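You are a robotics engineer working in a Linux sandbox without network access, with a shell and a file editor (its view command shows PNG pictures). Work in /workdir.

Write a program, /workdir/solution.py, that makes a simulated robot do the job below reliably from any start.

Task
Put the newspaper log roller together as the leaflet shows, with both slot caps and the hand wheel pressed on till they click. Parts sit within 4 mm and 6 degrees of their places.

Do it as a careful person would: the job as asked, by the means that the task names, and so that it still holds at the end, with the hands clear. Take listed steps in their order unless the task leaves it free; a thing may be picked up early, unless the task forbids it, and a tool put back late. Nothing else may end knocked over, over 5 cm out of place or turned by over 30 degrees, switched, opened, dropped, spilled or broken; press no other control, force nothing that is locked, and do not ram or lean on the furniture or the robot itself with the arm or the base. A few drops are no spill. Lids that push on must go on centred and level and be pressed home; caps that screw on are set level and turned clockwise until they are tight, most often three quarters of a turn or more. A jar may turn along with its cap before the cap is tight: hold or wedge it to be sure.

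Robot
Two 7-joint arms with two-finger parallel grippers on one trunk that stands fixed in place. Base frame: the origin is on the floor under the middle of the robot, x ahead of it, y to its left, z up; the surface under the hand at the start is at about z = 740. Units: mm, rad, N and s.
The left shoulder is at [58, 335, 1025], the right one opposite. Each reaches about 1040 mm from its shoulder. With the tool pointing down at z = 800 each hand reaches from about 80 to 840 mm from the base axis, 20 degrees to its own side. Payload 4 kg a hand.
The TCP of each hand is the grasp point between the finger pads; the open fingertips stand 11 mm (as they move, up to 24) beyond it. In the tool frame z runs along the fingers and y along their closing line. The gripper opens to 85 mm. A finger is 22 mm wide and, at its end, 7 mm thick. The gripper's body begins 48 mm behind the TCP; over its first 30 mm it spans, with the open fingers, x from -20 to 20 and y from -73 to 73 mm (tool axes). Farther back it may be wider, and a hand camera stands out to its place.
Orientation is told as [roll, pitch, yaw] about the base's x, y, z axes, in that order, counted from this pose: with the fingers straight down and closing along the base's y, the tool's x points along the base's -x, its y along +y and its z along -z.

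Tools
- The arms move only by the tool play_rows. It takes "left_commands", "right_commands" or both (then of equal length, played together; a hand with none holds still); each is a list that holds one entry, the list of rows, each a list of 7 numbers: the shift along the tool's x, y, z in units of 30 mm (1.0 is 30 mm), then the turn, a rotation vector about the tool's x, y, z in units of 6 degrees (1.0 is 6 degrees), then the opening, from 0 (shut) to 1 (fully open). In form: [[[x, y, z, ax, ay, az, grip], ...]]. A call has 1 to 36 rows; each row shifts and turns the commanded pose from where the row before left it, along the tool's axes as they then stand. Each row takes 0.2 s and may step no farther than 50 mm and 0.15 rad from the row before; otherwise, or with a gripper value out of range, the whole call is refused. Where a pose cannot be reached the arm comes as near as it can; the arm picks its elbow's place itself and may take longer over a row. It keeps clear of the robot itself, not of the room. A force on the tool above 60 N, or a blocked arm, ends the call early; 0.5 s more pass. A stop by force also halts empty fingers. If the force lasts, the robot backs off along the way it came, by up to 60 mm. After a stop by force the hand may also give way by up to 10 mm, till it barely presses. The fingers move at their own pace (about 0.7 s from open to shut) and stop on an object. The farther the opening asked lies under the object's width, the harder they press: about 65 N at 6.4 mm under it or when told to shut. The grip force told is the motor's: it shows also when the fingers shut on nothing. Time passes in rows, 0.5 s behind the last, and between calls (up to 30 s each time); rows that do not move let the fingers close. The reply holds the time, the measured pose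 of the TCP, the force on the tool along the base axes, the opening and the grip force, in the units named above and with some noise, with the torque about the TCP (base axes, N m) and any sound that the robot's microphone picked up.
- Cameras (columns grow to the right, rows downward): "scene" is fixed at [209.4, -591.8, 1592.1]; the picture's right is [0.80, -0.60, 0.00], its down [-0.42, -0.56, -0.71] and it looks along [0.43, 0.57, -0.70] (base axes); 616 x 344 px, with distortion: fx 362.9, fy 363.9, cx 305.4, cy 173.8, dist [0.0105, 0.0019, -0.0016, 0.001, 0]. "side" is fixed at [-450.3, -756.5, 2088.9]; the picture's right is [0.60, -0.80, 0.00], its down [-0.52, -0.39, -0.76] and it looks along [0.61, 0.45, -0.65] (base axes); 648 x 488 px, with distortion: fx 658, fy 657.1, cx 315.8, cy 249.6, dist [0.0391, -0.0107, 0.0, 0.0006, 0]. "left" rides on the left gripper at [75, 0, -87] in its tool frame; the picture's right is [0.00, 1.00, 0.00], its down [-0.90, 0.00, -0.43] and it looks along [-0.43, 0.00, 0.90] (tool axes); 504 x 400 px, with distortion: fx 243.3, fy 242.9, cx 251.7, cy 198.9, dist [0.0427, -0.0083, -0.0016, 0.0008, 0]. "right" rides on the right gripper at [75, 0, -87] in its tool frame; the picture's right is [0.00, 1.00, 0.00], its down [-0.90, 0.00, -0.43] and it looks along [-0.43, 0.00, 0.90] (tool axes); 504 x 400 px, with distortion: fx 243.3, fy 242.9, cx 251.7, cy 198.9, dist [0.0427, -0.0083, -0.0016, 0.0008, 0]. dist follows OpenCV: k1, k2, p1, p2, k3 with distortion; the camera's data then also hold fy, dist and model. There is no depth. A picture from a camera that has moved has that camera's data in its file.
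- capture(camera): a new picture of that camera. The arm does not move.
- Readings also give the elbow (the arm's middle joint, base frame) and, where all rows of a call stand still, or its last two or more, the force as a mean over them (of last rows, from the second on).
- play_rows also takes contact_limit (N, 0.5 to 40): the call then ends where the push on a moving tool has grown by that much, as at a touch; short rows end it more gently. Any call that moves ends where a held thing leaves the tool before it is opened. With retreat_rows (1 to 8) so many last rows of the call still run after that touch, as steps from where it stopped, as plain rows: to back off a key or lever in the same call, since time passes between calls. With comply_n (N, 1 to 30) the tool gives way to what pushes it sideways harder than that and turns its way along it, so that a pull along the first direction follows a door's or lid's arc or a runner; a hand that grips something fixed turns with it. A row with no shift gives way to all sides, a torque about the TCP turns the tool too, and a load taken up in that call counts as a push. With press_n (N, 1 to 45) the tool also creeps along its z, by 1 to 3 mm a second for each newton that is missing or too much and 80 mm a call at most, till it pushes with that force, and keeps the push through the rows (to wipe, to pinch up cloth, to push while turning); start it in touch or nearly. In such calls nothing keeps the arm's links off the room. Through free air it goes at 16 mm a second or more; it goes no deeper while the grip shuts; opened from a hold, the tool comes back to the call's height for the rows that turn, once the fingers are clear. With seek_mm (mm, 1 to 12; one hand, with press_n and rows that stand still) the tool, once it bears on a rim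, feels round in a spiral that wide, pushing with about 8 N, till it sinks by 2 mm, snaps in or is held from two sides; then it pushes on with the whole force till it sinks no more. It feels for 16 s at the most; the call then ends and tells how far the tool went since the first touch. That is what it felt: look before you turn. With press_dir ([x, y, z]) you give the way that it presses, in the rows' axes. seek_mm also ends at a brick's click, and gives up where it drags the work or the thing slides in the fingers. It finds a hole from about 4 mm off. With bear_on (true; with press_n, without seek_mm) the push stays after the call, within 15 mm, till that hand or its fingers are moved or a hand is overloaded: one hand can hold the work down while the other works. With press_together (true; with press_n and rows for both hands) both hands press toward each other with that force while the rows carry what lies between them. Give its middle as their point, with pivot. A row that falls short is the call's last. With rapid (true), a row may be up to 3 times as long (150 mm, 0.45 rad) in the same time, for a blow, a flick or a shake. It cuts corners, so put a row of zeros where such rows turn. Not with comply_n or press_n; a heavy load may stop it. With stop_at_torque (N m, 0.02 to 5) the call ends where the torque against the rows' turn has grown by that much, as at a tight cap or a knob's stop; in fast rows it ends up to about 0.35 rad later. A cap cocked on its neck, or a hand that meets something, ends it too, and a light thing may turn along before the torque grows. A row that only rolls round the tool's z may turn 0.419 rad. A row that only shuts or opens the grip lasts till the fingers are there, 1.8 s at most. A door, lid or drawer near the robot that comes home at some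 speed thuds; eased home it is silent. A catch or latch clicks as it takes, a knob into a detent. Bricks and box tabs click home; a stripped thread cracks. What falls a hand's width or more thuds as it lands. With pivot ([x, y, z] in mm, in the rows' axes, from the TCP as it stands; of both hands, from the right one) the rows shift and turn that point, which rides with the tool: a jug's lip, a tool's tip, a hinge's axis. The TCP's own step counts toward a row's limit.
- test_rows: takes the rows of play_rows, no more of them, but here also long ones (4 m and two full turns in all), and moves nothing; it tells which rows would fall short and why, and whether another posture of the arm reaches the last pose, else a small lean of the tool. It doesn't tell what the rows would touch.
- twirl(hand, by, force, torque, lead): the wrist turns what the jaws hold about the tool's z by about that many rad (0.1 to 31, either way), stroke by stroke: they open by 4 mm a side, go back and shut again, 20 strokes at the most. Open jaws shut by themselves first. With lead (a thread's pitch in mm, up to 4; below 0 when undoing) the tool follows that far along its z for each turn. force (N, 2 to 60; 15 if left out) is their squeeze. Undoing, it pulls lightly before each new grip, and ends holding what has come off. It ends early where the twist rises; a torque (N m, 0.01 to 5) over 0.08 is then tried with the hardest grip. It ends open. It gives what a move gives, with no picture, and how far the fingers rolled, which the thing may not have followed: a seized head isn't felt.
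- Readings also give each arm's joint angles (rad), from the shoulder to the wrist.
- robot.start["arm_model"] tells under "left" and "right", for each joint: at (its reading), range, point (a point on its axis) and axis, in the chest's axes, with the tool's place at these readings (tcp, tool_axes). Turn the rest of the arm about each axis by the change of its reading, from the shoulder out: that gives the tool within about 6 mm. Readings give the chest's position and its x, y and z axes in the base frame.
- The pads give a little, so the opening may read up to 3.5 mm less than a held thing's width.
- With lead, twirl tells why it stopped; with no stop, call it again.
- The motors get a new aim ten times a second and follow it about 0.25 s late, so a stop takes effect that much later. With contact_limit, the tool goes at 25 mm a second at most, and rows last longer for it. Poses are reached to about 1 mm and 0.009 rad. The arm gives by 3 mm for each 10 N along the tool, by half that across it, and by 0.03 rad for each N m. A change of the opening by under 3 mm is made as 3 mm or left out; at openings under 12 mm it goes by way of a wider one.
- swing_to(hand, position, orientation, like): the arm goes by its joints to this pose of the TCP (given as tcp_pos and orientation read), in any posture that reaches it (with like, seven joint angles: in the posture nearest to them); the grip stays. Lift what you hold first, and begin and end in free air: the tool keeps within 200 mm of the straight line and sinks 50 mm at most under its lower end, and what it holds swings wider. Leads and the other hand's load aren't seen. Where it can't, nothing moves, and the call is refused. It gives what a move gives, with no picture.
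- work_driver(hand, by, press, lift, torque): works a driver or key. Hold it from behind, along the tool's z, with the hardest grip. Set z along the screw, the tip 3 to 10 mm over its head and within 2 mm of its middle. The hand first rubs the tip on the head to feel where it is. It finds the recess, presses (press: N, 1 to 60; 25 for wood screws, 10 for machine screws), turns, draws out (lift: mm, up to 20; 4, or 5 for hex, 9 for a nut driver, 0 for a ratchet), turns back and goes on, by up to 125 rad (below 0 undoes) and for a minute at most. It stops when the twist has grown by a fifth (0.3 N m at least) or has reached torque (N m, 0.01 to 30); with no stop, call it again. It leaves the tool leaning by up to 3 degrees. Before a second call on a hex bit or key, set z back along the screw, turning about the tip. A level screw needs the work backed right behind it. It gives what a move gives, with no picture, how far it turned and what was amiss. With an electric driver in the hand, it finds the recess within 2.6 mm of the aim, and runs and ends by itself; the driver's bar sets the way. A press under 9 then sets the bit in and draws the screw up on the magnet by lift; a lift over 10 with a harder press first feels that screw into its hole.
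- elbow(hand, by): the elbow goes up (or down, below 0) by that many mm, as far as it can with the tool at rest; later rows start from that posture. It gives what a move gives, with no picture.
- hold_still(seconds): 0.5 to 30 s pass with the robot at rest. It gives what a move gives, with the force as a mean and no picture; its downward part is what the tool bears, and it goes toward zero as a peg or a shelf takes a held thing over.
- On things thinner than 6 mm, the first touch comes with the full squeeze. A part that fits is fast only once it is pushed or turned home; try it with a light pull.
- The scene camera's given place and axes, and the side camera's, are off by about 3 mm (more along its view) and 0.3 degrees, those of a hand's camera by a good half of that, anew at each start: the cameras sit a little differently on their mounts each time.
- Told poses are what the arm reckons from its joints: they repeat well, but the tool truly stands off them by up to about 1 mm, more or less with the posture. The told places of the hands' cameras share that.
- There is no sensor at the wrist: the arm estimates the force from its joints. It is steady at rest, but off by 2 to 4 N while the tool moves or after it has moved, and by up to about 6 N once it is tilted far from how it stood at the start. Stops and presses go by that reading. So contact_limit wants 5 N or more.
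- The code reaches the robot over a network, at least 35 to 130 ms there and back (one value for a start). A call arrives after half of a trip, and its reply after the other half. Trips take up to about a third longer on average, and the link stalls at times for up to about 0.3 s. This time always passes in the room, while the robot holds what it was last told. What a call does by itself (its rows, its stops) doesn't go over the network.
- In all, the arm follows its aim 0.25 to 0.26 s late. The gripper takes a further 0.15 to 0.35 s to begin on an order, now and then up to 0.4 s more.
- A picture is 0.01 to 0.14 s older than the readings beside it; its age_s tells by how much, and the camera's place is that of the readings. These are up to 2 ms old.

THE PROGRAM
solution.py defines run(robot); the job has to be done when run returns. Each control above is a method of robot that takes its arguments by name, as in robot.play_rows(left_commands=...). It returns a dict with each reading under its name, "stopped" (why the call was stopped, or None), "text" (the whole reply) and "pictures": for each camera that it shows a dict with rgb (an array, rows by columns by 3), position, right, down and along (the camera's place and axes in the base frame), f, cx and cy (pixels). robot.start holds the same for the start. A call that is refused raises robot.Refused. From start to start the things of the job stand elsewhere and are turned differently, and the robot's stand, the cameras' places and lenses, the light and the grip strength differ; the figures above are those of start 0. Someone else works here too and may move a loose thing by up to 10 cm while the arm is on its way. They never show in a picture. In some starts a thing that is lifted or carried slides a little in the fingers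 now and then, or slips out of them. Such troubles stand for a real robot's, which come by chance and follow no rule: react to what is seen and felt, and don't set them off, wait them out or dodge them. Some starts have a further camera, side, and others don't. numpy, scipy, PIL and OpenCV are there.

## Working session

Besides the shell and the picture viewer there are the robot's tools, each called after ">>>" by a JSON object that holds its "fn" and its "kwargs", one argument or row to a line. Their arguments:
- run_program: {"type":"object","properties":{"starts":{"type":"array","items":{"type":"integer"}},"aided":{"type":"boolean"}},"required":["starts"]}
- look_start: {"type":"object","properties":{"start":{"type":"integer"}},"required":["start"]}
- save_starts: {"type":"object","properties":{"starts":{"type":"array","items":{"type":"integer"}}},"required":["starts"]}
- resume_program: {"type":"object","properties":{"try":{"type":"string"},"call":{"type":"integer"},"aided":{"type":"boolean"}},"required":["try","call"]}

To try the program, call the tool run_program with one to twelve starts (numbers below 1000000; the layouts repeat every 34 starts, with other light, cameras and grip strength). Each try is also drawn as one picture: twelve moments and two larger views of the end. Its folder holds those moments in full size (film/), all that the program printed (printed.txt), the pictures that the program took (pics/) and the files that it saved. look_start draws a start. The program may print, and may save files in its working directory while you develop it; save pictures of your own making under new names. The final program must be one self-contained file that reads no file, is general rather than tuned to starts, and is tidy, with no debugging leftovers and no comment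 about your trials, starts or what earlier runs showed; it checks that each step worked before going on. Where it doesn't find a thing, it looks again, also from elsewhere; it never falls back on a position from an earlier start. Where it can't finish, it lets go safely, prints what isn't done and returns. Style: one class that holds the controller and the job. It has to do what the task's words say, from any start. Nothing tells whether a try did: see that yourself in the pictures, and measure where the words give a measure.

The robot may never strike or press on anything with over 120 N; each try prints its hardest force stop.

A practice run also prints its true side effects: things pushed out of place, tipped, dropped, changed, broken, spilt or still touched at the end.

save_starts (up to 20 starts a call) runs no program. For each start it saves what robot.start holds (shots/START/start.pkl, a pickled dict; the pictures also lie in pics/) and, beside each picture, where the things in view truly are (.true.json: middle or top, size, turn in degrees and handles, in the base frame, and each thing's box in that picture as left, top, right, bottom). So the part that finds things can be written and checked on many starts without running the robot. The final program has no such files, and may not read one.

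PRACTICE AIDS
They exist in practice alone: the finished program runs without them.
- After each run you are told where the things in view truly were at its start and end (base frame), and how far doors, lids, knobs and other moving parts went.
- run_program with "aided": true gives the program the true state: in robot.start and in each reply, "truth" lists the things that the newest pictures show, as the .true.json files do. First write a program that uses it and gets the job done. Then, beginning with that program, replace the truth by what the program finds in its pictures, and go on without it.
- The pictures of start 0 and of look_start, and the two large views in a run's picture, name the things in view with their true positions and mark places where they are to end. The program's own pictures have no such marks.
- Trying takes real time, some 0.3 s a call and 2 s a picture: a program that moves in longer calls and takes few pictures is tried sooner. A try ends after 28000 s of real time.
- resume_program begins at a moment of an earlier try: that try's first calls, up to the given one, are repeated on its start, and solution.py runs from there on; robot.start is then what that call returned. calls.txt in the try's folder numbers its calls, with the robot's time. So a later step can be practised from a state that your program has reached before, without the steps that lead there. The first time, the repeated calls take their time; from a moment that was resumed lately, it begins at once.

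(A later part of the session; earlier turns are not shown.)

```bash
cd /workdir && cat src/e_job.py
```

```text
# The controller and the job

# Where each hand's camera looks over the table: its place, its yaw and its outward tilt in degrees.
SURVEY = dict(right=[(600, -280, 1150, 180, 12), (770, -300, 1150, 180, 15), (690, -60, 1180, 180, 40),
                     (650, 0, 1150, 180, 12), (650, -20, 1040, 250, 12)],
              left=[(560, 430, 1150, 180, 12), (770, 430, 1150, 180, 18), (740, 170, 1150, 180, 28),
                    (570, 110, 1150, 180, 12), (650, 100, 1040, 110, 12)])
SURVEY_SHIFTS = [(0, 0, 0), (-40, 40, -40), (30, -50, 30)]
# Where a part is aimed across its way in, one attempt after the other.
ATTEMPTS = [(0, 0), (0, 0), (2.5, 0), (-2.5, 0), (0, 2.5), (0, -2.5)]


class Assembler:
    """Drives the two arms, keeps a model of the table, and works through the leaflet."""

    def __init__(self, robot):
        self.robot, self.state = robot, robot.start
        self.shoulders = {hand: np.array([58, side * 335, 1025.0]) for hand, side in zip(HANDS, (1, -1))}
        self.aims = {hand: self.tool(hand) for hand in HANDS}
        self.openings = dict.fromkeys(HANDS, OPEN)
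        self.mounts = dict.fromkeys(HANDS, SAME)
        self.survey_shifts = cycle(SURVEY_SHIFTS)
        self.grasps = {step.kind.name: [grasps(step.kind, hold) for hold in step.kind.grips] for step in STEPS}
        self.machine, self.scenery, self.loose = [], [], []
        self.fallen = {}
        self.hand = self.held = None
        self.clicked = False

    # Moving

    def tool(self, hand=None):
        hand = hand or self.hand
        T = pose(self.state[f'{hand}_tcp_pos'])
        T[:3, :3] = Rotation.from_euler('xyz', self.state[f'{hand}_orientation']).as_matrix()
        return T @ DOWN

    def reading(self, name):
        return self.state[f'{self.hand}_{name}']

    def play(self, changes, **options):
        """Plays these changes of the tool's pose as rows; returns why they were stopped, if they were."""
        rows = [[*(T[:3, 3] / 30).tolist(), *(turn_of(T) / np.radians(6)).tolist(), self.openings[self.hand] / OPEN]
                for T in changes]
        for batch in batches(rows, 36):
            self.state = self.robot.play_rows(**{f'{self.hand}_commands': [batch]}, **options)
            self.clicked |= any(word in str(self.state.get('heard')) for word in ('snap', 'click'))
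            if self.state['stopped']:
                break
        return self.state['stopped']

    def move(self, *targets, step=40, **options):
        """Moves the tool through these poses; returns why it was stopped, if it was."""
        start = self.aims[self.hand]
        poses = [start, *path(self.shoulders[self.hand], [start, *targets], step)]
        stopped = self.play([inv(a) @ b for a, b in zip(poses, poses[1:])], **options)
        self.aims[self.hand] = self.tool() if stopped else targets[-1]
        return stopped

    def go(self, *targets, **options):
        """Moves through free air, and makes sure that the hand has arrived with its load."""
        distance = apart(self.aims[self.hand], targets[-1])[0]
        stopped = self.move(*targets, **options)
        miss = apart(self.tool(), targets[-1])[0]
        if distance > 40 or miss > 1.5:
            self.aims[self.hand] = self.tool()
        self.check_load()
        if stopped or miss > 20:
            raise RuntimeError(f'the {self.hand} hand did not arrive ({stopped})')

    def jaws(self, opening):
        self.openings[self.hand] = min(opening, OPEN)
        self.play([SAME, SAME])

    def holding(self):
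        return abs(self.reading('grip_width') - self.held.hold.width) < 4 and self.reading('grip_force') > 8

    def check_load(self):
        if self.held and not self.holding():
            raise RuntimeError(f'the {self.held.kind.name} has left the fingers')

    def things(self, but=None):
        loose = [part for part in self.loose if part is not but]
        return self.machine + self.scenery + loose + rests_of(loose)

    def travel(self, target):
        """Goes to this pose, or as far above it as clears everything. A load is carried low."""
        shoulder, start, things = self.shoulders[self.hand], self.aims[self.hand], self.things()
        points = hand_points(round(self.reading('grip_width')))
        route, level = [start, *path(shoulder, [start, target], 25)], max(start[2, 3], target[2, 3])
        if self.held:
            load = carry(self.held.in_hand, self.held.shape.points[::3])
            route = route_for(shoulder, start, target, load[::4], things)
            points, level = np.vstack([points, load]), min(start[2, 3], target[2, 3])

        def at(T, height):
            return within_reach(shoulder, shifted(T, UP * (height - T[2, 3])))

        def clear_height(T, lowest):
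            for height in np.arange(lowest, TABLE + 600, 10):
                if reaches(shoulder, tool := at(T, height)) and clearance(points, [tool], things) > 24:
                    return height
            return lowest

        levels = [start[2, 3], *[level] * (len(route) - 2), target[2, 3]]
        heights = np.array([clear_height(T, lowest) for T, lowest in zip(route, levels)])
        if self.held:
            heights[-1] = levels[-1]
        rows_apart = np.abs(np.subtract.outer(*[np.arange(len(route))] * 2))
        smooth = (heights - (25 if self.held else 0) * np.maximum(rows_apart - 1, 0)).max(1)
        self.go(*(at(T, height) for T, height in zip(route, smooth)), at(target, heights[-1]))
        if not self.held and abs(self.reading('joint angles')[2]) > 0.6:
            self.state = self.robot.elbow(hand=self.hand, by=100)
            self.aims[self.hand] = self.tool()

    def unwind(self):
        """Turns both wrists away from the ends of their travel."""
        for self.hand, side in (('right', 1), ('left', -1)):
            self.play([pose(turn=UP * side * self.reading('joint angles')[6] / 16)] * 8)
            self.aims[self.hand] = self.tool()

    def park(self):
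        """Moves the hand out of the way, and brings an arm that has turned a joint round into its usual posture."""
        side = 1 if self.hand == 'left' else -1
        place, yaw, usual = [400, side * 580, 1060], -side * 2.6, [-side * 0.6, 0.3, 0, 1.5, 0, 1.4, 0]
        with suppress(RuntimeError):
            self.travel(hand_pose(*place, yaw))
        if np.abs(np.subtract(self.reading('joint angles'), usual)).max() > 1.2 and self.tool()[2, 3] > TABLE + 200:
            with suppress(self.robot.Refused):
                self.state = self.robot.swing_to(hand=self.hand, position=place, orientation=[0, 0, yaw], like=usual)
            self.aims[self.hand] = self.tool()
        if norm(self.tool()[:3, 3] - place) > 100:
            raise RuntimeError(f'the {self.hand} hand is stuck')

    def use(self, hand):
        """Makes this hand the working one, after the other has gone out of the way."""
        if self.hand not in (None, hand):
            self.park()
        self.hand = hand

    # Looking

    def look(self):
        picture = self.robot.capture(camera=self.hand)['pictures'][self.hand]
        return view_of(picture, self.hand, self.tool(), self.reading('grip_width'), self.mounts[self.hand])

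    def close_up(self, spot, yaw, distance, aside):
        self.travel(within_reach(self.shoulders[self.hand], hand_pose(*spot, yaw)) @ pose((aside, 0, -distance)))
        return self.look()

    def survey(self):
        """Pictures of the whole table from both hands, each time from other places."""
        views, shift = [], next(self.survey_shifts)
        for hand in ('right', 'left'):
            self.use(hand)
            for *place, yaw, tilt in SURVEY[hand]:
                T = turned(2, yaw) @ turned(1, tilt) @ DOWN
                T = within_reach(self.shoulders[hand], shifted(T, np.add(place, shift) - carry(T, CAMERA)))
                (self.travel if self.machine else self.go)(T)
                views.append(self.look())
        return views

    def take_stock(self):
        """Finds the base, the leaflet's stand and the parts, and calibrates the cameras."""
        self.unwind()
        for _ in SURVEY_SHIFTS:
            views = self.survey()
            if not self.machine and (base := find(BASE, views, [])):
                self.mounts = calibrate(views, base)
                self.machine = [base]
            if self.machine and (leaflet := find(LEAFLET, views, self.machine, least=FAINT)):
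                self.scenery = [leaflet]
                break
        if not self.machine:
            raise RuntimeError('the base is not to be seen')
        self.account_for_parts(views)

    def account_for_parts(self, views):
        """Finds the parts in these views, and looks again as long as one is missing: it might be in the way."""
        self.find_parts(views)
        for _ in SURVEY_SHIFTS[1:]:
            if len(self.machine) + len(self.loose) <= len(STEPS):
                self.find_parts(self.survey())

    def find_parts(self, views):
        """Makes sure of the parts that are not yet on the machine, and looks for those that are missing."""
        self.loose = list(filter(None, [seen_again(part, views, self.things(but=part)) for part in self.loose]))
        wanted = [step.kind for step in STEPS[len(self.machine) - 1:]]
        for kind in (TROUGH, CHEEK, WHEEL, ROLLER, SPINDLE, BOARD, CAP):
            for _ in range(sum(k is kind for k in wanted) - sum(part.kind is kind for part in self.loose)):
                hints = [thing_at(kind, roller.T @ pose((x, 0, -5)) @ twin, kind.lies[0]) for roller in self.loose
                         if kind is SPINDLE and roller.kind is ROLLER for x in (-56, 56) for twin in HALF_TURN]
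                found = None if kind.name in self.fallen else find(kind, views, self.things(), hints)
                self.loose += filter(None, [found or self.find_fallen(kind, views)])
        print('found', [(t.kind.name[-5:], t.T[:3, 3].round().tolist(), t.way and [w is t.way for w in t.kind.lies].index(True), round(float(t.score), 2)) for t in self.loose]) #dbg

    def find_fallen(self, kind, views):
        """Finds a part that may lie anyhow, and looks at it closely from four sides."""
        things = self.things()
        part = search(kind, views, things, [thing_at(kind, T, way) for T, way in self.fallen.get(kind.name, [])])
        if part is None:
            return None
        middle = carry(part.T, kind.shape.centre)
        self.use(min(HANDS, key=lambda hand: norm(middle - self.shoulders[hand])))
        self.loose.append(part)
        yaw = arm_state(self.shoulders[self.hand], pose(middle) @ DOWN)[1]
        close = [self.close_up(middle, yaw + twist, 60 + kind.shape.radius, max(100 - kind.shape.radius, 30))
                 for twist in (-2.3, -0.8, 0.8, 2.3)]
        self.loose.pop()
        for found in (search(kind, close, things, [thing_at(kind, part.T, part.way)]), part):
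            if found and found.score > LIKELY:
                return right_way_up(at_rest(found, close, things), close, things)
        return None

    def remeasure(self, part, views):
        """Measures a loose part afresh; tells whether a plan made for it still holds.

        The height of a part that leans on something shows only together with the earlier views of it.
        """
        seen = seen_again(part, part.views + views, self.things(but=part))
        if seen is None or evidence(seen, views[-1:], self.things(but=part) + rests_of([seen])).score < FAINT:
            raise RuntimeError(f'the {part.kind.name} is no longer where it was')
        print('   seen', round(seen.score, 2), round(evidence(seen, views[-1:], self.things(but=part) + rests_of([seen])).score, 2), np.round(mismatch(part.kind, seen.T, part.T), 1), end='') #dbg
        off, part.T = apart(seen.T, part.T), seen.T
        return np.less(off, 8).all()

    def measure_load(self):
        """Measures the held part in the fingers; returns the shift of the machine that this picture shows."""
        view, held, others = self.look(), self.held, self.scenery + self.loose
        seen = in_fingers(view, held, others, 16 * held.doubtful)
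        if seen.score < SURE and held.kind is not WHEEL and (swung := in_fingers(view, held, others, 48)).score > PLAIN:
            seen, held.gripped, held.doubtful = swung, [inv(self.tool()) @ swung.T], True
        held.in_hand = inv(self.tool()) @ seen.T
        base = as_seen(view, self.machine, others + [seen])[0].T
        slide = held.in_hand @ inv(held.gripped[0]) #dbg
        print('\n   load', slide[:3, 3].round(1), np.degrees(turn_of(slide)).round(1), round(evidence(seen, [view], others).score, 2), 'drift', (base - self.machine[0].T)[:3, 3].round(1), end='') #dbg
        return base @ inv(self.machine[0].T)

    def sits_right(self, goal, others, yaw):
        """Looks whether the part lies where it belongs."""
        view = self.close_up(goal.T[:3, 3], yaw, 90, 18)
        *_, seen = machine = as_seen(view, self.machine + [thing_at(goal.kind, goal.T)], others)
        wanted = seen.T
        locate([(view, seen)], freedom([seen], None, 1.5, 1.5), machine + others)
        print('   sits', np.round(mismatch(seen.kind, seen.T, wanted), 1), (seen.T - wanted)[:3, 3].round(1), round(evidence(seen, [view], machine + others).score, 2), round(evidence(seen, [view], machine + others).seen, 2)) #dbg
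        return in_place(seen, wanted) and evidence(seen, [view], machine + others).score > PLAIN

    def accept(self, part, goal, yaw):
        """Counts a loose part as fitted if it has clicked or is seen to sit right; tells whether it is."""
        loose = [thing for thing in self.loose if thing is not part]
        if good := self.clicked if goal.click else self.sits_right(goal, self.scenery + loose, yaw):
            self.machine, self.loose = self.machine + [thing_at(goal.kind, goal.T)], loose
        return good

    # Picking and placing

    def plan_for(self, parts, goal, openings):
        options = [plan for part in parts for plan in plans(self.shoulders, self.grasps[part.kind.name], part, goal)]
        return easiest(options, self.things(), openings)

    def stopovers(self, part):
        """The ways to set a part down on a free spot of the table that both it and the machine are near to."""
        spots = box(range(380, 640, 20), range(-500, 520, 20), (TABLE + 4,))
        room = np.minimum(gap(walls_of(self.things(but=part)), spots) - part.shape.radius, 90)
        spot = spots[np.argmax(room - norm(spots - part.T[:3, 3], axis=1) / 8)] - UP * 4
        ways = [way for way in part.kind.lies if not way.rest] + [ASLANT] * (part.kind is BOARD)
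        for way, yaw in product(ways, range(0, 360, 30)):
            yield goal_for(part.kind, pose(spot) @ turned(2, yaw) @ way.T, depth=10, lie=way)

    def choose(self, goal, anew):
        """The easiest plan that brings a part to this goal, or to a stopover if it has to be gripped anew."""
        parts = [part for part in self.loose if part.kind is goal.kind]
        if not parts:
            raise RuntimeError(f'the {goal.kind.name} is not to be seen')
        if goal.kind.name in self.fallen:
            parts = [part for part in parts if part.way is not goal.kind.lies[0]][:1] or parts
        options, openings = [], {}
        if not anew and (plan := self.plan_for(parts, goal, openings)):
            return plan
        for stopover in self.stopovers(parts[0]):
            if first := self.plan_for(parts[:1], stopover, openings):
                second = self.plan_for([settled(goal.kind, stopover.T)], goal, openings)
                options.append((first.cost + (second.cost if second else 50 + apart(stopover.lie.T, SAME)[1]), first))
        if not options:
            self.nudge(parts[0])
            raise RuntimeError(f'there was no way to take the {goal.kind.name} up')
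        return min(options, key=lambda option: option[0])[1]

    def nudge(self, part):
        """Pushes a part that the fingers cannot get round into the open, unless it lies in its holder."""
        things = self.things(but=part)
        options = [(*stroke, hand) for hand in HANDS for stroke in strokes(self.shoulders[hand], part, things)]
        if not options or rests_of([part]):
            return
        _, tool, shift, hand = max(options, key=lambda option: option[0])
        print('   nudge', hand, tool[:3, 3].round(), tool[:3, 2].round(2), shift.round()) #dbg
        self.fallen[part.kind.name] = [(shifted(part.T, shift), part.way)]
        self.use(hand)
        self.travel(shifted(tool, UP * 50))
        self.jaws(0)
        self.move(shifted(tool, UP * 20), tool, step=5, contact_limit=8)
        self.move(shifted(self.aims[hand], shift), step=5, contact_limit=15)
        self.draw_off()

    def pick(self, plan):
        """Takes the part up; returns False if it turns out to lie otherwise than planned for."""
        part = plan.part
        print('\n ', round(self.state['t']), part.kind.name, plan.hand, round(plan.cost, 1), plan.hold.width, plan.opening, plan.skewed[0][:3, 3].round(0), plan.skewed[0][:3, 2].round(2), 'skew', round(apart(plan.gripped[0], plan.gripped[-1])[1]), 'STOPOVER' * bool(plan.goal.lie)) #dbg
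        self.use(plan.hand)
        self.travel(shifted(part.T @ plan.take, UP * 70))
        self.jaws(plan.opening)
        views = [self.look()]
        if not self.remeasure(part, views):
            return False
        self.go(shifted(part.T @ plan.take, UP * 25), part.T @ plan.take, step=10, contact_limit=12)
        if not self.remeasure(part, views + [self.look()]):
            self.draw_off()
            return False
        self.go(part.T @ plan.take, step=5)
        self.jaws(plan.hold.shut)
        self.loose = [thing for thing in self.loose if thing is not part]
        self.held = Data(kind=part.kind, shape=part.shape, hold=plan.hold, origin=self.aims[self.hand],
                         gripped=plan.gripped, in_hand=plan.gripped[0], doubtful=not part.way,
                         spots=[(part.T, part.way), *landings(plan.goal)])
        rests = rests_of([part])
        self.scenery += rests
        self.check_load()
        self.lift(straight=bool(rests))
        return True

    def lift(self, straight):
        """Raises the held part; a fallen one may first have to be drawn out from under the machine."""
        held, rises = self.held, [UP * 25]
        points = np.vstack([hand_points(held.hold.width), carry(held.in_hand, held.shape.points)])
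        if not straight and (aside := way_out(held.origin, points, self.machine)).any():
            rises = [UP * 8, aside + UP * 8, aside + UP * 25]
            print('   aside', aside.round()) #dbg
        self.go(*(shifted(held.origin, rise) for rise in rises), step=9)

    def line_up(self, plan, offset):
        """Brings the held part before its goal, so far to the side; returns the tool's pose with the part at home."""
        goal, drift, fingers = plan.goal, SAME, hand_points(plan.hold.width)
        before = -goal.way * (goal.depth + 7)
        waiting = before - goal.stand_off * goal.T[:3, 0]
        aside = offset[0] * goal.T[:3, 0] + offset[1] * np.cross(goal.T[:3, 0], goal.way)

        def home():
            tool = drift @ shifted(goal.T, aside) @ plan.twin @ inv(self.held.in_hand)
            halfway = shifted(tool, before / 2)
            if not reaches(plan.shoulder, halfway) or clearance(fingers, [halfway], self.things()) < -3:
                raise RuntimeError(f'the {goal.kind.name} has turned too far in the fingers')
            return tool

        self.travel(shifted(home(), waiting + UP * 25))
        drift = self.measure_load()
        for _ in range(3):
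            self.go(shifted(home(), waiting), step=10)
            drift = self.measure_load()
            if np.less(apart(self.tool(), shifted(home(), waiting)), (1.5, 1)).all():
                break
        self.go(shifted(home(), before), step=10)
        return home()

    def beyond(self, home, way):
        return (self.tool() - home)[:3, 3] @ way

    def insert(self, goal, home):
        """Puts the held part in by feel: till it touches, under a light push, then searching. Tells whether it is in.

        A cheek would turn between the pads in a search.
        """
        way = goal.way

        def inside():
            self.check_load()
            return goal.lie or -8 < -self.beyond(home, way) < goal.let_go + min((goal.depth - goal.let_go) / 2, 7)

        self.move(shifted(home, way * (-goal.let_go or 10)), step=3, contact_limit=8)
        print('\n   inserted', bool(self.state['stopped']), (self.tool() - home)[:3, 3].round(1), self.reading('wrist_force'), self.state.get('heard')) #dbg
        for rows, search in [(6, {})] + [(2, dict(seek_mm=4))] * (goal.kind is not CHEEK):
            if not inside():
                stopped = self.play([SAME] * rows, press_n=10, press_dir=(home[:3, :3].T @ way).tolist(), **search)
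                self.aims[self.hand] = shifted(self.tool(), way * (0 if stopped else 5))
                print('   sought' if search else '   pushed', (self.tool() - home)[:3, 3].round(1), self.reading('wrist_force'), self.state.get('heard'), (self.state['stopped'] or '')[30:70]) #dbg
        return inside()

    def press(self, home, way, slack):
        """Pushes on step by step till it clicks, or till the force or the way beyond home has grown too great."""
        for _ in range(14):
            spent = self.beyond(home, way) > slack or way @ self.reading('wrist_force') < -48
            if self.clicked or spent or self.move(shifted(self.aims[self.hand], way * 4), step=2):
                break
            print('   pressed', round(self.beyond(home, way), 1), self.reading('wrist_force'), self.state.get('heard'), (self.state['stopped'] or '')[:50]) #dbg

    def draw_back(self, home, way):
        """Draws the gripped part back to its home: the cheeks have play in their sockets, and lean when pushed."""
        middle = max(self.beyond(home, way) - 4.5, 0)
        for _ in range(5):
            print('   beyond', round(self.beyond(home, way), 1), self.reading('wrist_force')) #dbg
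            if (rest := self.beyond(home, way) - middle) < 0.7:
                break
            self.move(shifted(self.aims[self.hand], -way * np.clip(rest, 1.5, 3)), step=1.5)

    def true_up(self, goal, way, off):
        """Grips the part at this goal anew, which has been pushed about so far along the way, and draws it back."""
        self.use(goal.plan.hand)
        self.travel(shifted(goal.home, UP * 70))
        self.jaws(goal.plan.hold.width + 16)
        self.go(shifted(goal.home, way * off + UP * 25), shifted(goal.home, way * off), step=10, contact_limit=12)
        self.jaws(goal.plan.hold.shut)
        self.draw_back(goal.home, way)
        self.release()

    def push_home(self, goal):
        """Presses a part that slides in the grip home with the shut fingertips, on the middle of its back."""
        shoulder, middle, way = self.shoulders[self.hand], goal.T[:3, 3], goal.way
        back = middle + way * ((carry(goal.T, np.vstack(goal.kind.shape.body)) - middle) @ way).min()
        tool = hand_pose(*back + UP * 25, stance(shoulder, goal.home)[3], *0.3 * np.cross(way, UP)[:2])
        tool = within_reach(shoulder, tool)
        tips = carry(tool, box((-9, 9), (-7, 7), (tip_reach(0),)))
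        tool = shifted(tool, back - tips[tips @ way > (tips @ way).max() - 1.5].mean(0))
        self.jaws(0)
        self.travel(shifted(tool, UP * 60 - way * 15))
        self.go(shifted(tool, -way * 15), step=10, contact_limit=12)
        self.move(shifted(tool, way * 10), step=3, contact_limit=8)
        self.press(tool, way, 12)
        self.move(shifted(tool, -way * 15), step=5)
        self.draw_off()
        if goal.kind is WHEEL and self.clicked:
            self.true_up(goal, way, 3.5)

    def place(self, plan):
        """Puts the held part in its place, lets go of it, and makes sure that it has clicked or sits right."""
        goal, way, self.clicked = plan.goal, plan.goal.way, False
        for offset in ATTEMPTS:
            home = self.line_up(plan, offset)
            goal.plan, goal.home = plan, home
            if self.insert(goal, home):
                break
            self.go(shifted(self.tool(), -way * (goal.depth + 12)), step=5)
            self.held.doubtful = True
        else:
            raise RuntimeError(f'the {goal.kind.name} does not go in')
        if goal.click:
            self.press(home, way, goal.click)
        if goal.click or goal.let_go:
            self.move(shifted(home, way * min(self.beyond(home, way), -goal.let_go or np.inf)), step=3)
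        if goal.kind is WHEEL and self.clicked:
            self.draw_back(home, way)
        print('   eased', (self.tool() - home)[:3, 3].round(1), self.reading('wrist_force')) #dbg
        self.loose.append(part := settled(goal.kind, goal.T) if goal.lie else thing_at(goal.kind, goal.T))
        self.release(plan.hold.width)
        if goal.click and not self.clicked:
            self.push_home(goal)
        if not (goal.lie or self.accept(part, goal, stance(plan.shoulder, home)[3])):
            self.loose.pop()
            self.fallen[goal.kind.name] = landings(goal)
            raise RuntimeError(f'the {goal.kind.name} does not sit right')

    def draw_off(self):
        """Lifts the hand clear of what lies between its fingers, and opens them wide."""
        for rise, step in ((25, 9), (45, 40)):
            if self.aims[self.hand][2, 3] < TABLE + 250:
                self.go(within_reach(self.shoulders[self.hand], shifted(self.aims[self.hand], UP * rise)), step=step)
        self.jaws(OPEN)

    def release(self, width=0):
        self.jaws(max(self.reading('grip_width'), width) + 5)
        self.held = None
        self.draw_off()

    def set_down(self):
        """Puts the held part back where it lay, or on a free spot of the table if it would not go back there easily."""
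        held, shoulder, spots = self.held, self.shoulders[self.hand], [self.held.spots[0][0]]
        if held.kind is CHEEK or not held.spots[0][1]:
            spots = [goal.T for goal in self.stopovers(thing_at(held.kind, self.tool() @ held.in_hand))]
        tools = np.array([T @ np.array(held.kind.twins) @ inv(held.in_hand) for T in spots])
        efforts = effort(shoulder, held.hold.width, tools, UP * 25)
        best = np.unravel_index(efforts.argmin(), efforts.shape)
        tool = tools[best] if np.isfinite(efforts[best]) else held.origin
        held.spots.append((spots[best[0]], None))
        self.travel(shifted(tool, UP * 35))
        self.move(shifted(tool, UP * 15), shifted(tool, UP * -5), step=4, contact_limit=8)

    def let_go(self):
        """Frees the hand, and notes where its part may be found."""
        if self.held:
            self.fallen[self.held.kind.name] = self.held.spots
            if self.holding():
                self.set_down()
        self.release()

    def recover(self, goal):
        """Lets go and looks where everything is now. A part may have dropped right into its place."""
        self.let_go()
        self.park()
        self.account_for_parts(self.survey())
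        for part in self.loose:
            if part.kind is goal.kind and in_place(part, goal.T, 20):
                self.accept(part, goal, np.pi / 2 if self.hand == 'left' else -np.pi / 2)

    def fit_part(self, goal):
        """Brings a part to its place, and starts afresh from a new look whenever something goes wrong."""
        done, lost, setbacks, self.clicked = len(self.machine), False, 0, False
        for attempt in range(24):
            try:
                if lost:
                    self.recover(goal)
                    lost, setbacks = False, setbacks + 1
                elif self.pick(plan := self.choose(goal, anew=setbacks % 5 == 4)):
                    self.place(plan)
                    setbacks = 0
                else:
                    lost = attempt % 4 == 3
            except (RuntimeError, self.robot.Refused) as trouble:
                print(f'{trouble}; looking again')
                print(' TROUBLE', self.state['t'], self.state['stopped'], self.state.get('heard'), self.reading('grip_width'), len(self.robot.log)) #dbg
                lost = True
            if len(self.machine) > done:
                return
        raise RuntimeError(f'the {goal.kind.name} could not be fitted')

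    def stand_down(self):
        """Leaves both hands empty and clear of everything."""
        try:
            self.let_go()
            self.park()
        except (RuntimeError, self.robot.Refused):
            self.jaws(OPEN)
            self.move(shifted(self.tool(), UP * 100), contact_limit=20)

    def run(self):
        try:
            self.take_stock()
            base = self.machine[0].T
            goals = [Data(**{**vars(step), 'T': base @ step.T, 'way': base[:3, :3] @ step.way}) for step in STEPS]
            for goal in goals:
                self.fit_part(goal)
            *_, right_cap, left_cap, _, wheel = goals
            for cap in (right_cap, left_cap):
                self.true_up(cap, wheel.way, 0)
            print('The log roller is put together.')
        except Exception as trouble:
            import traceback; print(' ' + traceback.format_exc()) #dbg
            left = [f'fitting the {step.kind.name}' for step in STEPS[max(len(self.machine) - 1, 0):]]
            print(f'Stopped: {trouble}. Not done: {", ".join(left or ["setting the cheeks upright"])}.')
        self.let_go() #dbg
        for x, y, yaw, tilt in ((-60, 0, 180, 20), (-20, -100, 180, 15), (-20, 100, 180, 15), (0, -150, 270, 5)): #dbg
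            T = turned(2, yaw) @ turned(1, tilt) @ DOWN #dbg
            self.travel(within_reach(self.shoulders[self.hand], shifted(T, self.machine[0].T[:3, 3] + (x, y, 310) - carry(T, CAMERA)))) #dbg
            self.look() #dbg
        self.stand_down()


def run(robot):
    Assembler(robot).run()
```

```bash
cd /workdir && cat src/a_geo.py src/b_parts.py
```

```text
"""Puts the newspaper log roller together as its leaflet shows.

Every thing is a few convex solids. The hand cameras find it by its colour and
outline and measure it by its edges. A grasp is chosen that suits both the
place where a part lies and the place where it belongs; over that place the
part is measured again in the fingers, and then it is lowered by feel.
Units are mm, rad and N; a pose is a 4 x 4 matrix in the robot's base frame.
"""
from contextlib import suppress
from functools import lru_cache
from itertools import count, cycle, product
from types import SimpleNamespace as Data

import cv2
import numpy as np
from numpy.linalg import inv, norm
from scipy.spatial import ConvexHull
from scipy.spatial.transform import Rotation

TABLE = 740.0
TABLE_AREA = ((250, 1000), (-720, 720))
UP = np.array([0.0, 0.0, 1.0])
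HANDS = ('left', 'right')


# Poses and solids

def pose(shift=(0, 0, 0), turn=(0, 0, 0)):
    """The pose with this origin and this rotation vector."""
    T = np.eye(4)
    T[:3, :3] = cv2.Rodrigues(np.array(turn, float))[0]
    T[:3, 3] = shift
    return T


def turned(axis, degrees):
    return pose(turn=np.eye(3)[axis] * np.radians(degrees))


def shifted(T, shift):
    return pose(shift) @ T


def carry(T, points):
    return np.asarray(points, float) @ T[:3, :3].T + T[:3, 3]


def turn_of(T):
    return Rotation.from_matrix(T[:3, :3]).as_rotvec()


def apart(A, B):
    """The distance and the angle in degrees between two poses."""
    return norm(A[:3, 3] - B[:3, 3]), np.degrees(norm(turn_of(inv(A) @ B)))


def batches(items, size):
    return [items[first:first + size] for first in range(0, len(items), size)]


def box(xs, ys, zs):
    return np.array(list(product(xs, ys, zs)), float)


def rod(axis, centre, radius, ends, sides=24):
    angles = np.arange(sides) * 2 * np.pi / sides
    radius /= np.sqrt(np.cos(np.pi / sides))
    ring = centre + radius * np.c_[np.cos(angles), np.sin(angles)]
    return np.vstack([np.insert(ring, axis, end, axis=1) for end in ends])


def rim(outer, inner, zs, y=0):
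    """Four walls round a rectangle, given by its outer and inner half sizes."""
    return ([box((-outer[0], outer[0]), (y + s * inner[1], y + s * outer[1]), zs) for s in (1, -1)]
            + [box((s * inner[0], s * outer[0]), (y - inner[1], y + inner[1]), zs) for s in (1, -1)])


def faces(solid):
    planes = ConvexHull(solid).equations
    return planes[np.unique(planes.round(5), axis=0, return_index=True)[1]]


def edge_samples(solid, step):
    """Rows of: a point on an edge, the edge's direction, both faces' normals, a weight."""
    hull = ConvexHull(solid)
    rows = []
    for face, neighbours in enumerate(hull.neighbors):
        for k, other in enumerate(neighbours):
            first, second = hull.equations[face, :3], hull.equations[other, :3]
            if other > face and first @ second < 0.99999:
                a, b = solid[np.delete(hull.simplices[face], k)]
                length = norm(b - a)
                count = max(1, int(length / step))
                rows += [[*(a + (i + 0.5) / count * (b - a)), *((b - a) / length), *first, *second,
                          min(1, length / step)] for i in range(count)]
    return np.array(rows)


def shape(body, trim=(), holes=(), step=3.0):
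    """A model from the solids that have the thing's colour, its other solids and its holes."""
    solids = [*body, *trim]
    planes = [faces(solid) for solid in solids]
    rows = [edge_samples(hole, step) for hole in holes]
    for solid, own in zip(solids, planes):
        edges = edge_samples(solid, step)
        for other in planes:
            if other is not own:
                edges = edges[(edges[:, :3] @ other[:, :3].T + other[:, 3]).max(1) > 0.01]
        rows.append(edges)
    rows = np.vstack(rows)
    corners = np.vstack(body)
    low, high = corners.min(0), corners.max(0)
    inside = np.random.default_rng(0).uniform(low, high, (6000, 3))
    inside = inside[gap(stack(planes[:len(body)]), inside) < -0.5][:150]
    centre = (low + high) / 2
    return Data(body=body, solids=solids, planes=planes, walls=stack(planes), core=inside,
                points=rows[:, :3], along=rows[:, 3:6], normals=(rows[:, 6:9], rows[:, 9:12]),
                weight=rows[:, 12], smooth=(rows[:, 6:9] * rows[:, 9:12]).sum(1) > 0.85,
                extent=high - low, centre=centre, radius=norm(np.vstack(solids) - centre, axis=1).max())


def stack(planes):
    """The face planes of several convex solids, made ready for gap() and hidden()."""
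    return Data(planes=np.vstack(planes), starts=np.cumsum([0] + [len(p) for p in planes[:-1]]))


def walls_of(things):
    """The faces of these things, in the base frame."""
    return stack([planes @ back for thing in things for back in [inv(thing.T)] for planes in thing.shape.planes])


def gap(walls, points):
    """How far each point is at least from the solids; below zero inside one."""
    if len(points) > 2000:
        return np.concatenate([gap(walls, batch) for batch in batches(points, 2000)])
    heights = points @ walls.planes[:, :3].T + walls.planes[:, 3]
    return np.maximum.reduceat(heights, walls.starts, axis=1).min(1)


def hidden(walls, points, eye, grow):
    """Which points the solids, grown by so much, hide from the eye."""
    near = points @ walls.planes[:, :3].T + walls.planes[:, 3] - grow
    far = walls.planes[:, :3] @ eye + walls.planes[:, 3] - grow
    crossing = near / np.where(near == far, 1, near - far)
    enters = np.where(near > 0, np.where(far > 0, 2, crossing), 0)
    leaves = np.where((near <= 0) & (far > 0), crossing, 1)
    return (np.maximum.reduceat(enters, walls.starts, axis=1)
            < np.minimum.reduceat(leaves, walls.starts, axis=1)).any(1)


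# The things of the job, each in the axes that it has on the finished machine:
# x away from the robot, y along the shafts to the left, z up.

def cheek_solids():
    def prong(*levels):
        return np.vstack([box((s * inner, s * outer), (-6, 6), (z,)) for inner, outer, z in levels])
    solids = [box((-6.3, 6.3), (-6, 6), (-60, -4))]
    for s in (1, -1):
        solids += [prong((6.3, 35, -60), (6.3, 35, -4), (6.3, 19.7, 25)),
                   prong((6.3, 19.7, 25), (6.3, 19.7, 57), (7.7, 19.7, 60))]
    return solids


def base_shape():
    trim = rim((32, 95), (29, 92), (18, 23))
    for s in (1, -1):
        trim += rim((39.3, 10.3), (35.5, 6.5), (18, 38), s * 112)
        trim += [rod(2, (-60, s * 70), 8, (18, 62)), rod(2, (-60, s * 70), 4, (62, 78))]
        trim += [rod(2, (x, s * 138), 7, (18, 19), 16) for x in (-72.5, 57.5)]
    return shape([box((-85, 70), (-150, 150), (0, 18))], trim, step=4)


def leaflet_shape():
    """The leaflet's stand, known by the two large pictures at the foot of its sheet."""
    sheet = pose((-96.5, 0, 0)) @ turned(1, -63)
    pictures = ([(16, -32), (16, -163), (86, -163), (86, -32)],
                [(48, 151), (16, 79), (39, 51), (71, 69), (95, 125)])
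    body = [carry(sheet, [(*corner, z) for corner in outline for z in (0, -1.5)]) for outline in pictures]
    stand = np.vstack([box((-95.5, 96.5), (-210, 210), (0,)), box((39,), (-210, 210), (264,))])
    return shape(body, [stand], step=8)


def lie(height, turn=np.eye(4), rest=None):
    """A way to lie: the height of the thing's middle, its attitude, and the rest under it."""
    rest = rest and Data(name='rest', colour='wood', shape=shape(rest, step=20))
    return Data(T=pose((0, 0, height)) @ turn, rest=rest)


def grip(axis, width, points, bites, squeeze=85):
    """A way to hold: the closing axis, where the pads meet it, and how far the tips go past, the best first."""
    return Data(axis=axis, width=width, points=points, bites=bites, shut=max(width - squeeze, 0))


def along_y(offsets, z=0):
    return [(0, y, z) for y in sorted({*offsets, *np.negative(offsets)})]


def trough_shape():
    def outline(x, y, z):
        return np.vstack([box((-x, x), (2.5 - y, y - 2.5), (z,)), box((2.5 - x, x - 2.5), (-y, y), (z,))])
    body = np.vstack([outline(26.8, 89.8, -14), outline(27.35, 90.3, 14)])
    return shape([body], holes=[box((-25, 25), (-88, 88), (-14, 14.1))])


def barrel(radius):
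    return np.vstack([rod(1, (0, 0), radius, (-103.5, 103.5)), rod(1, (0, 0), radius - 1.5, (-105, 105))])


def shaft_rest(top):
    return [box((-26, 26), (-80, 80), (0, 8))] + [box((-21, 21), (s * 66, s * 80), (8, top)) for s in (1, -1)]


SAME = np.eye(4)
HALF_TURN = [SAME, turned(2, 180)]
ROUND = [turned(1, 15 * k) for k in range(24)]
ON_SIDE, ON_FACE, ON_BACK, UPSIDE_DOWN = turned(1, 90), turned(0, -90), turned(0, 90), turned(1, 180)

BASE = Data(name='base', colour='wood', shape=base_shape(), lies=[lie(0)], twins=[SAME])
LEAFLET = Data(name='leaflet', colour='print', shape=leaflet_shape(), lies=[lie(0)], twins=[SAME])
TROUGH = Data(
    name='water trough', colour='blue', twins=HALF_TURN, shape=trough_shape(), lies=[lie(14)],
    grips=[grip(0, 55, along_y((0, 12, 35, 70), 5), (10, 5, 0, -2.5), squeeze=5)])
CHEEK = Data(
    name='side cheek', colour='green', twins=HALF_TURN, shape=shape(cheek_solids(), step=2),
    lies=[lie(68, rest=[box((-45, 45), (-22, 22), (0, 8)), box((-42, 42), (-13, 13), (8, 26))]),
          lie(60), lie(6, ON_BACK), lie(35, ON_SIDE)],
    grips=[grip(1, 12, [(0, 0, 45)], (14, 7)), grip(0, 70, [(0, 0, -16), (0, 0, -45)], (8, 3, 0, -3)),
           grip(0, 40, [(0, 0, 40)], (8, 3, 0, -3))])
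SPINDLE = Data(
    name='winding spindle', colour='steel', twins=ROUND,
    shape=shape([barrel(11), rod(1, (0, 0), 6, (105, 121)), rod(1, (0, 0), 6, (-148.5, -105))],
                [rod(1, (0, 0), 9, (-134.7, -131.4))]),
    lies=[lie(19, rest=shaft_rest(19)), lie(11)],
    grips=[grip(0, 22, along_y((0, 10, 20, 50, 90)), (8.5, 6, 3))])
ROLLER = Data(
    name='pressure roller', colour='dark', twins=[a @ b for a in HALF_TURN for b in ROUND],
    shape=shape([barrel(16)], [rod(1, (0, 0), 6, (s * 105, s * 121.8)) for s in (1, -1)]),
    lies=[lie(24, rest=shaft_rest(24)), lie(16)],
    grips=[grip(0, 32, along_y((0, 10, 20, 50, 90)), (12, 8, 4))])
CAP = Data(
    name='slot cap', colour='dark', twins=HALF_TURN,
    shape=shape([box((-23.2, 23.2), (-9.3, 9.3), (-7.9, 7.9))], step=2),
    lies=[lie(8), lie(9.5, ON_BACK), lie(8, UPSIDE_DOWN), lie(23.5, ON_SIDE)],
    grips=[grip(1, 19, [(0, 0, 0)], (5.5, 2, -1, -4)), grip(0, 47, [(0, 0, 0)], (5.5, 2, -1, -4))])
BOARD = Data(
    name='feed board', colour='wood', twins=[a @ b for a in HALF_TURN for b in (SAME, UPSIDE_DOWN)],
    shape=shape([box((-18, 18), (-95, 95), (-6, 6))], holes=[rod(2, (0, s * 70), 4.3, (-6.1, 6.1)) for s in (1, -1)]),
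    lies=[lie(6), lie(18, ON_SIDE)],
    grips=[grip(0, 36, along_y((0, 12, 30, 50, 80)), (4.3, 1)), grip(2, 12, along_y((0, 30)), (0, -8, -11))])
WHEEL = Data(
    name='hand wheel', colour='yellow', twins=ROUND,
    shape=shape([rod(1, (0, 0), 26, (-16, 1), 32), rod(1, (0, 0), 12, (1, 16))],
                holes=[rod(1, (0, 0), 7.5, (8, 16.1))]),
    lies=[lie(32, rest=[box((-35, 35), (-42, 28), (0, 8)), box((-25, 25), (-24, 8), (8, 18))]),
          lie(16, ON_BACK), lie(16, ON_FACE), lie(26)],
    grips=[grip(0, 52, [(0, -7.5, 0)], (11, 6, 2, -1))])

SHAFTS = (SPINDLE, ROLLER)
# A board that is held by its faces is set down aslant, and then falls flat.
ASLANT = lie(16.2, turned(1, 40))
COLLAR = box((-7, 0, 7), range(-137, -128), (0,))
JOURNAL = box((0,), (-145, -142, -139, -127, -124), (0,))


def goal_for(kind, T, depth=0, way=-UP, click=0, let_go=0, stand_off=0, nooks=(), lie=None):
    """Where a part is to go, the depth and way it goes in, and how far short of it the fingers open.

    For a part that is pressed on, click is how far the fingers may go past its place.
    Nooks are poses beside the place into which the part could fall; it waits stand_off before them.
    A goal with a lie is a stopover on the table.
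    """
    return Data(kind=kind, T=T, depth=depth, way=np.array(way, float), click=click, let_go=let_go,
                stand_off=stand_off, nooks=nooks, lie=lie)


STEPS = [goal_for(TROUGH, pose((0, 0, 32)), 5),
         goal_for(CHEEK, pose((0, -112, 78)), 20),
         goal_for(CHEEK, pose((0, 112, 78)), 20),
         goal_for(SPINDLE, pose((0, 0, 80)), 69),
         goal_for(ROLLER, pose((0, 0, 107)), 47),
         goal_for(CAP, pose((0, -112, 136)), 10, click=5),
         goal_for(CAP, pose((0, 112, 136)), 10, click=5),
         goal_for(BOARD, pose((-60, 0, 69)), 15, let_go=9, stand_off=12,
                  nooks=[pose((x, 0, -33)) @ ON_SIDE for x in (15, 20)]),
         goal_for(WHEEL, pose((0, -151, 80)), 14, way=(0, 1, 0), click=10)]


def landings(goal):
    """Where and how a part may lie that has left the fingers at this goal."""
    return [(goal.T @ nook, None) for nook in (SAME, *goal.nooks)]


def thing_at(kind, T, way=None, score=1):
    """A thing of this kind in this pose, and the way it lies on the table if it does."""
    return Data(kind=kind, shape=kind.shape, T=T, way=way, score=score, views=[])


def rests_of(things):
    """The holders and rests that these things lie on."""
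    return [thing_at(thing.way.rest, thing.T @ inv(thing.way.T)) for thing in things if thing.way and thing.way.rest]


# The gripper, in the tool's axes

CAMERA = np.array([75.0, 0.0, -87.0])


def tip_reach(opening):
    """How far the fingertips stand beyond the TCP."""
    return 11 + 53.9 * (np.sqrt(1 - ((opening / 2 - 5.1) / 57) ** 2) - 0.755)


@lru_cache(None)
def gripper_shape(opening):
    """What the gripper hides from its own camera."""
    tip, half = tip_reach(opening), opening / 2
    solids = [np.vstack([box((-20, 20), (-20, 20), (-53,)), box((-38, 38), (-34, 34), (-70, -160))])]
    for s in (1, -1):
        def slab(x, ys, zs):
            return box((-x, x), s * np.array(ys), zs)
        solids += [slab(11, (half, half + 6.5), (tip - 37.5, tip)),
                   np.vstack([slab(7, (half + 6, half + 11), (tip - 7,)),
                              slab(13, (half + 2, half + 13), (tip - 40, tip - 50))]),
                   np.vstack([slab(13, (half + 2, half + 13), (tip - 50,)), slab(20, (5, 22), (-80,))]),
                   np.vstack([slab(13, (half + 10, half + 27), (tip - 45,)), slab(13, (half + 31.5,), (tip - 50,)),
                              slab(13, (25, 60 + opening / 7), (-62 - opening / 5, -90))])]
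    return Data(solids=solids, planes=[faces(solid) for solid in solids])


@lru_cache(None)
def hand_points(opening):
    """Points all over the gripper, its camera and the wrist, to keep them clear of things."""
    housing = [box((-59, 105), (-20, 20), (-78, -118)), box((0, 75), (-47, 47), (-135, -160)),
               rod(2, (0, 0), 52, (-160, -360), 8)]
    return np.vstack([*(solids := gripper_shape(opening).solids + housing),
                      *(edge_samples(solid, 7 + 13 * (np.ptp(solid) > 200))[:, :3] for solid in solids)])


def pad_shape(opening):
    """The outline of the two finger pads, by which a hand camera is calibrated."""
    tip, sides = tip_reach(opening), np.array([0.1, 7.2]) + opening / 2
    pads = shape([np.vstack([box((-11, 11), s * sides, (tip - 37.5, tip - 3.5)), box((-7.5, 7.5), s * sides, (tip,))])
                  for s in (1, -1)], step=1.5)
    pads.smooth[:] = True
    pads.weight *= pads.points[:, 2] > tip - 36
    return pads
```

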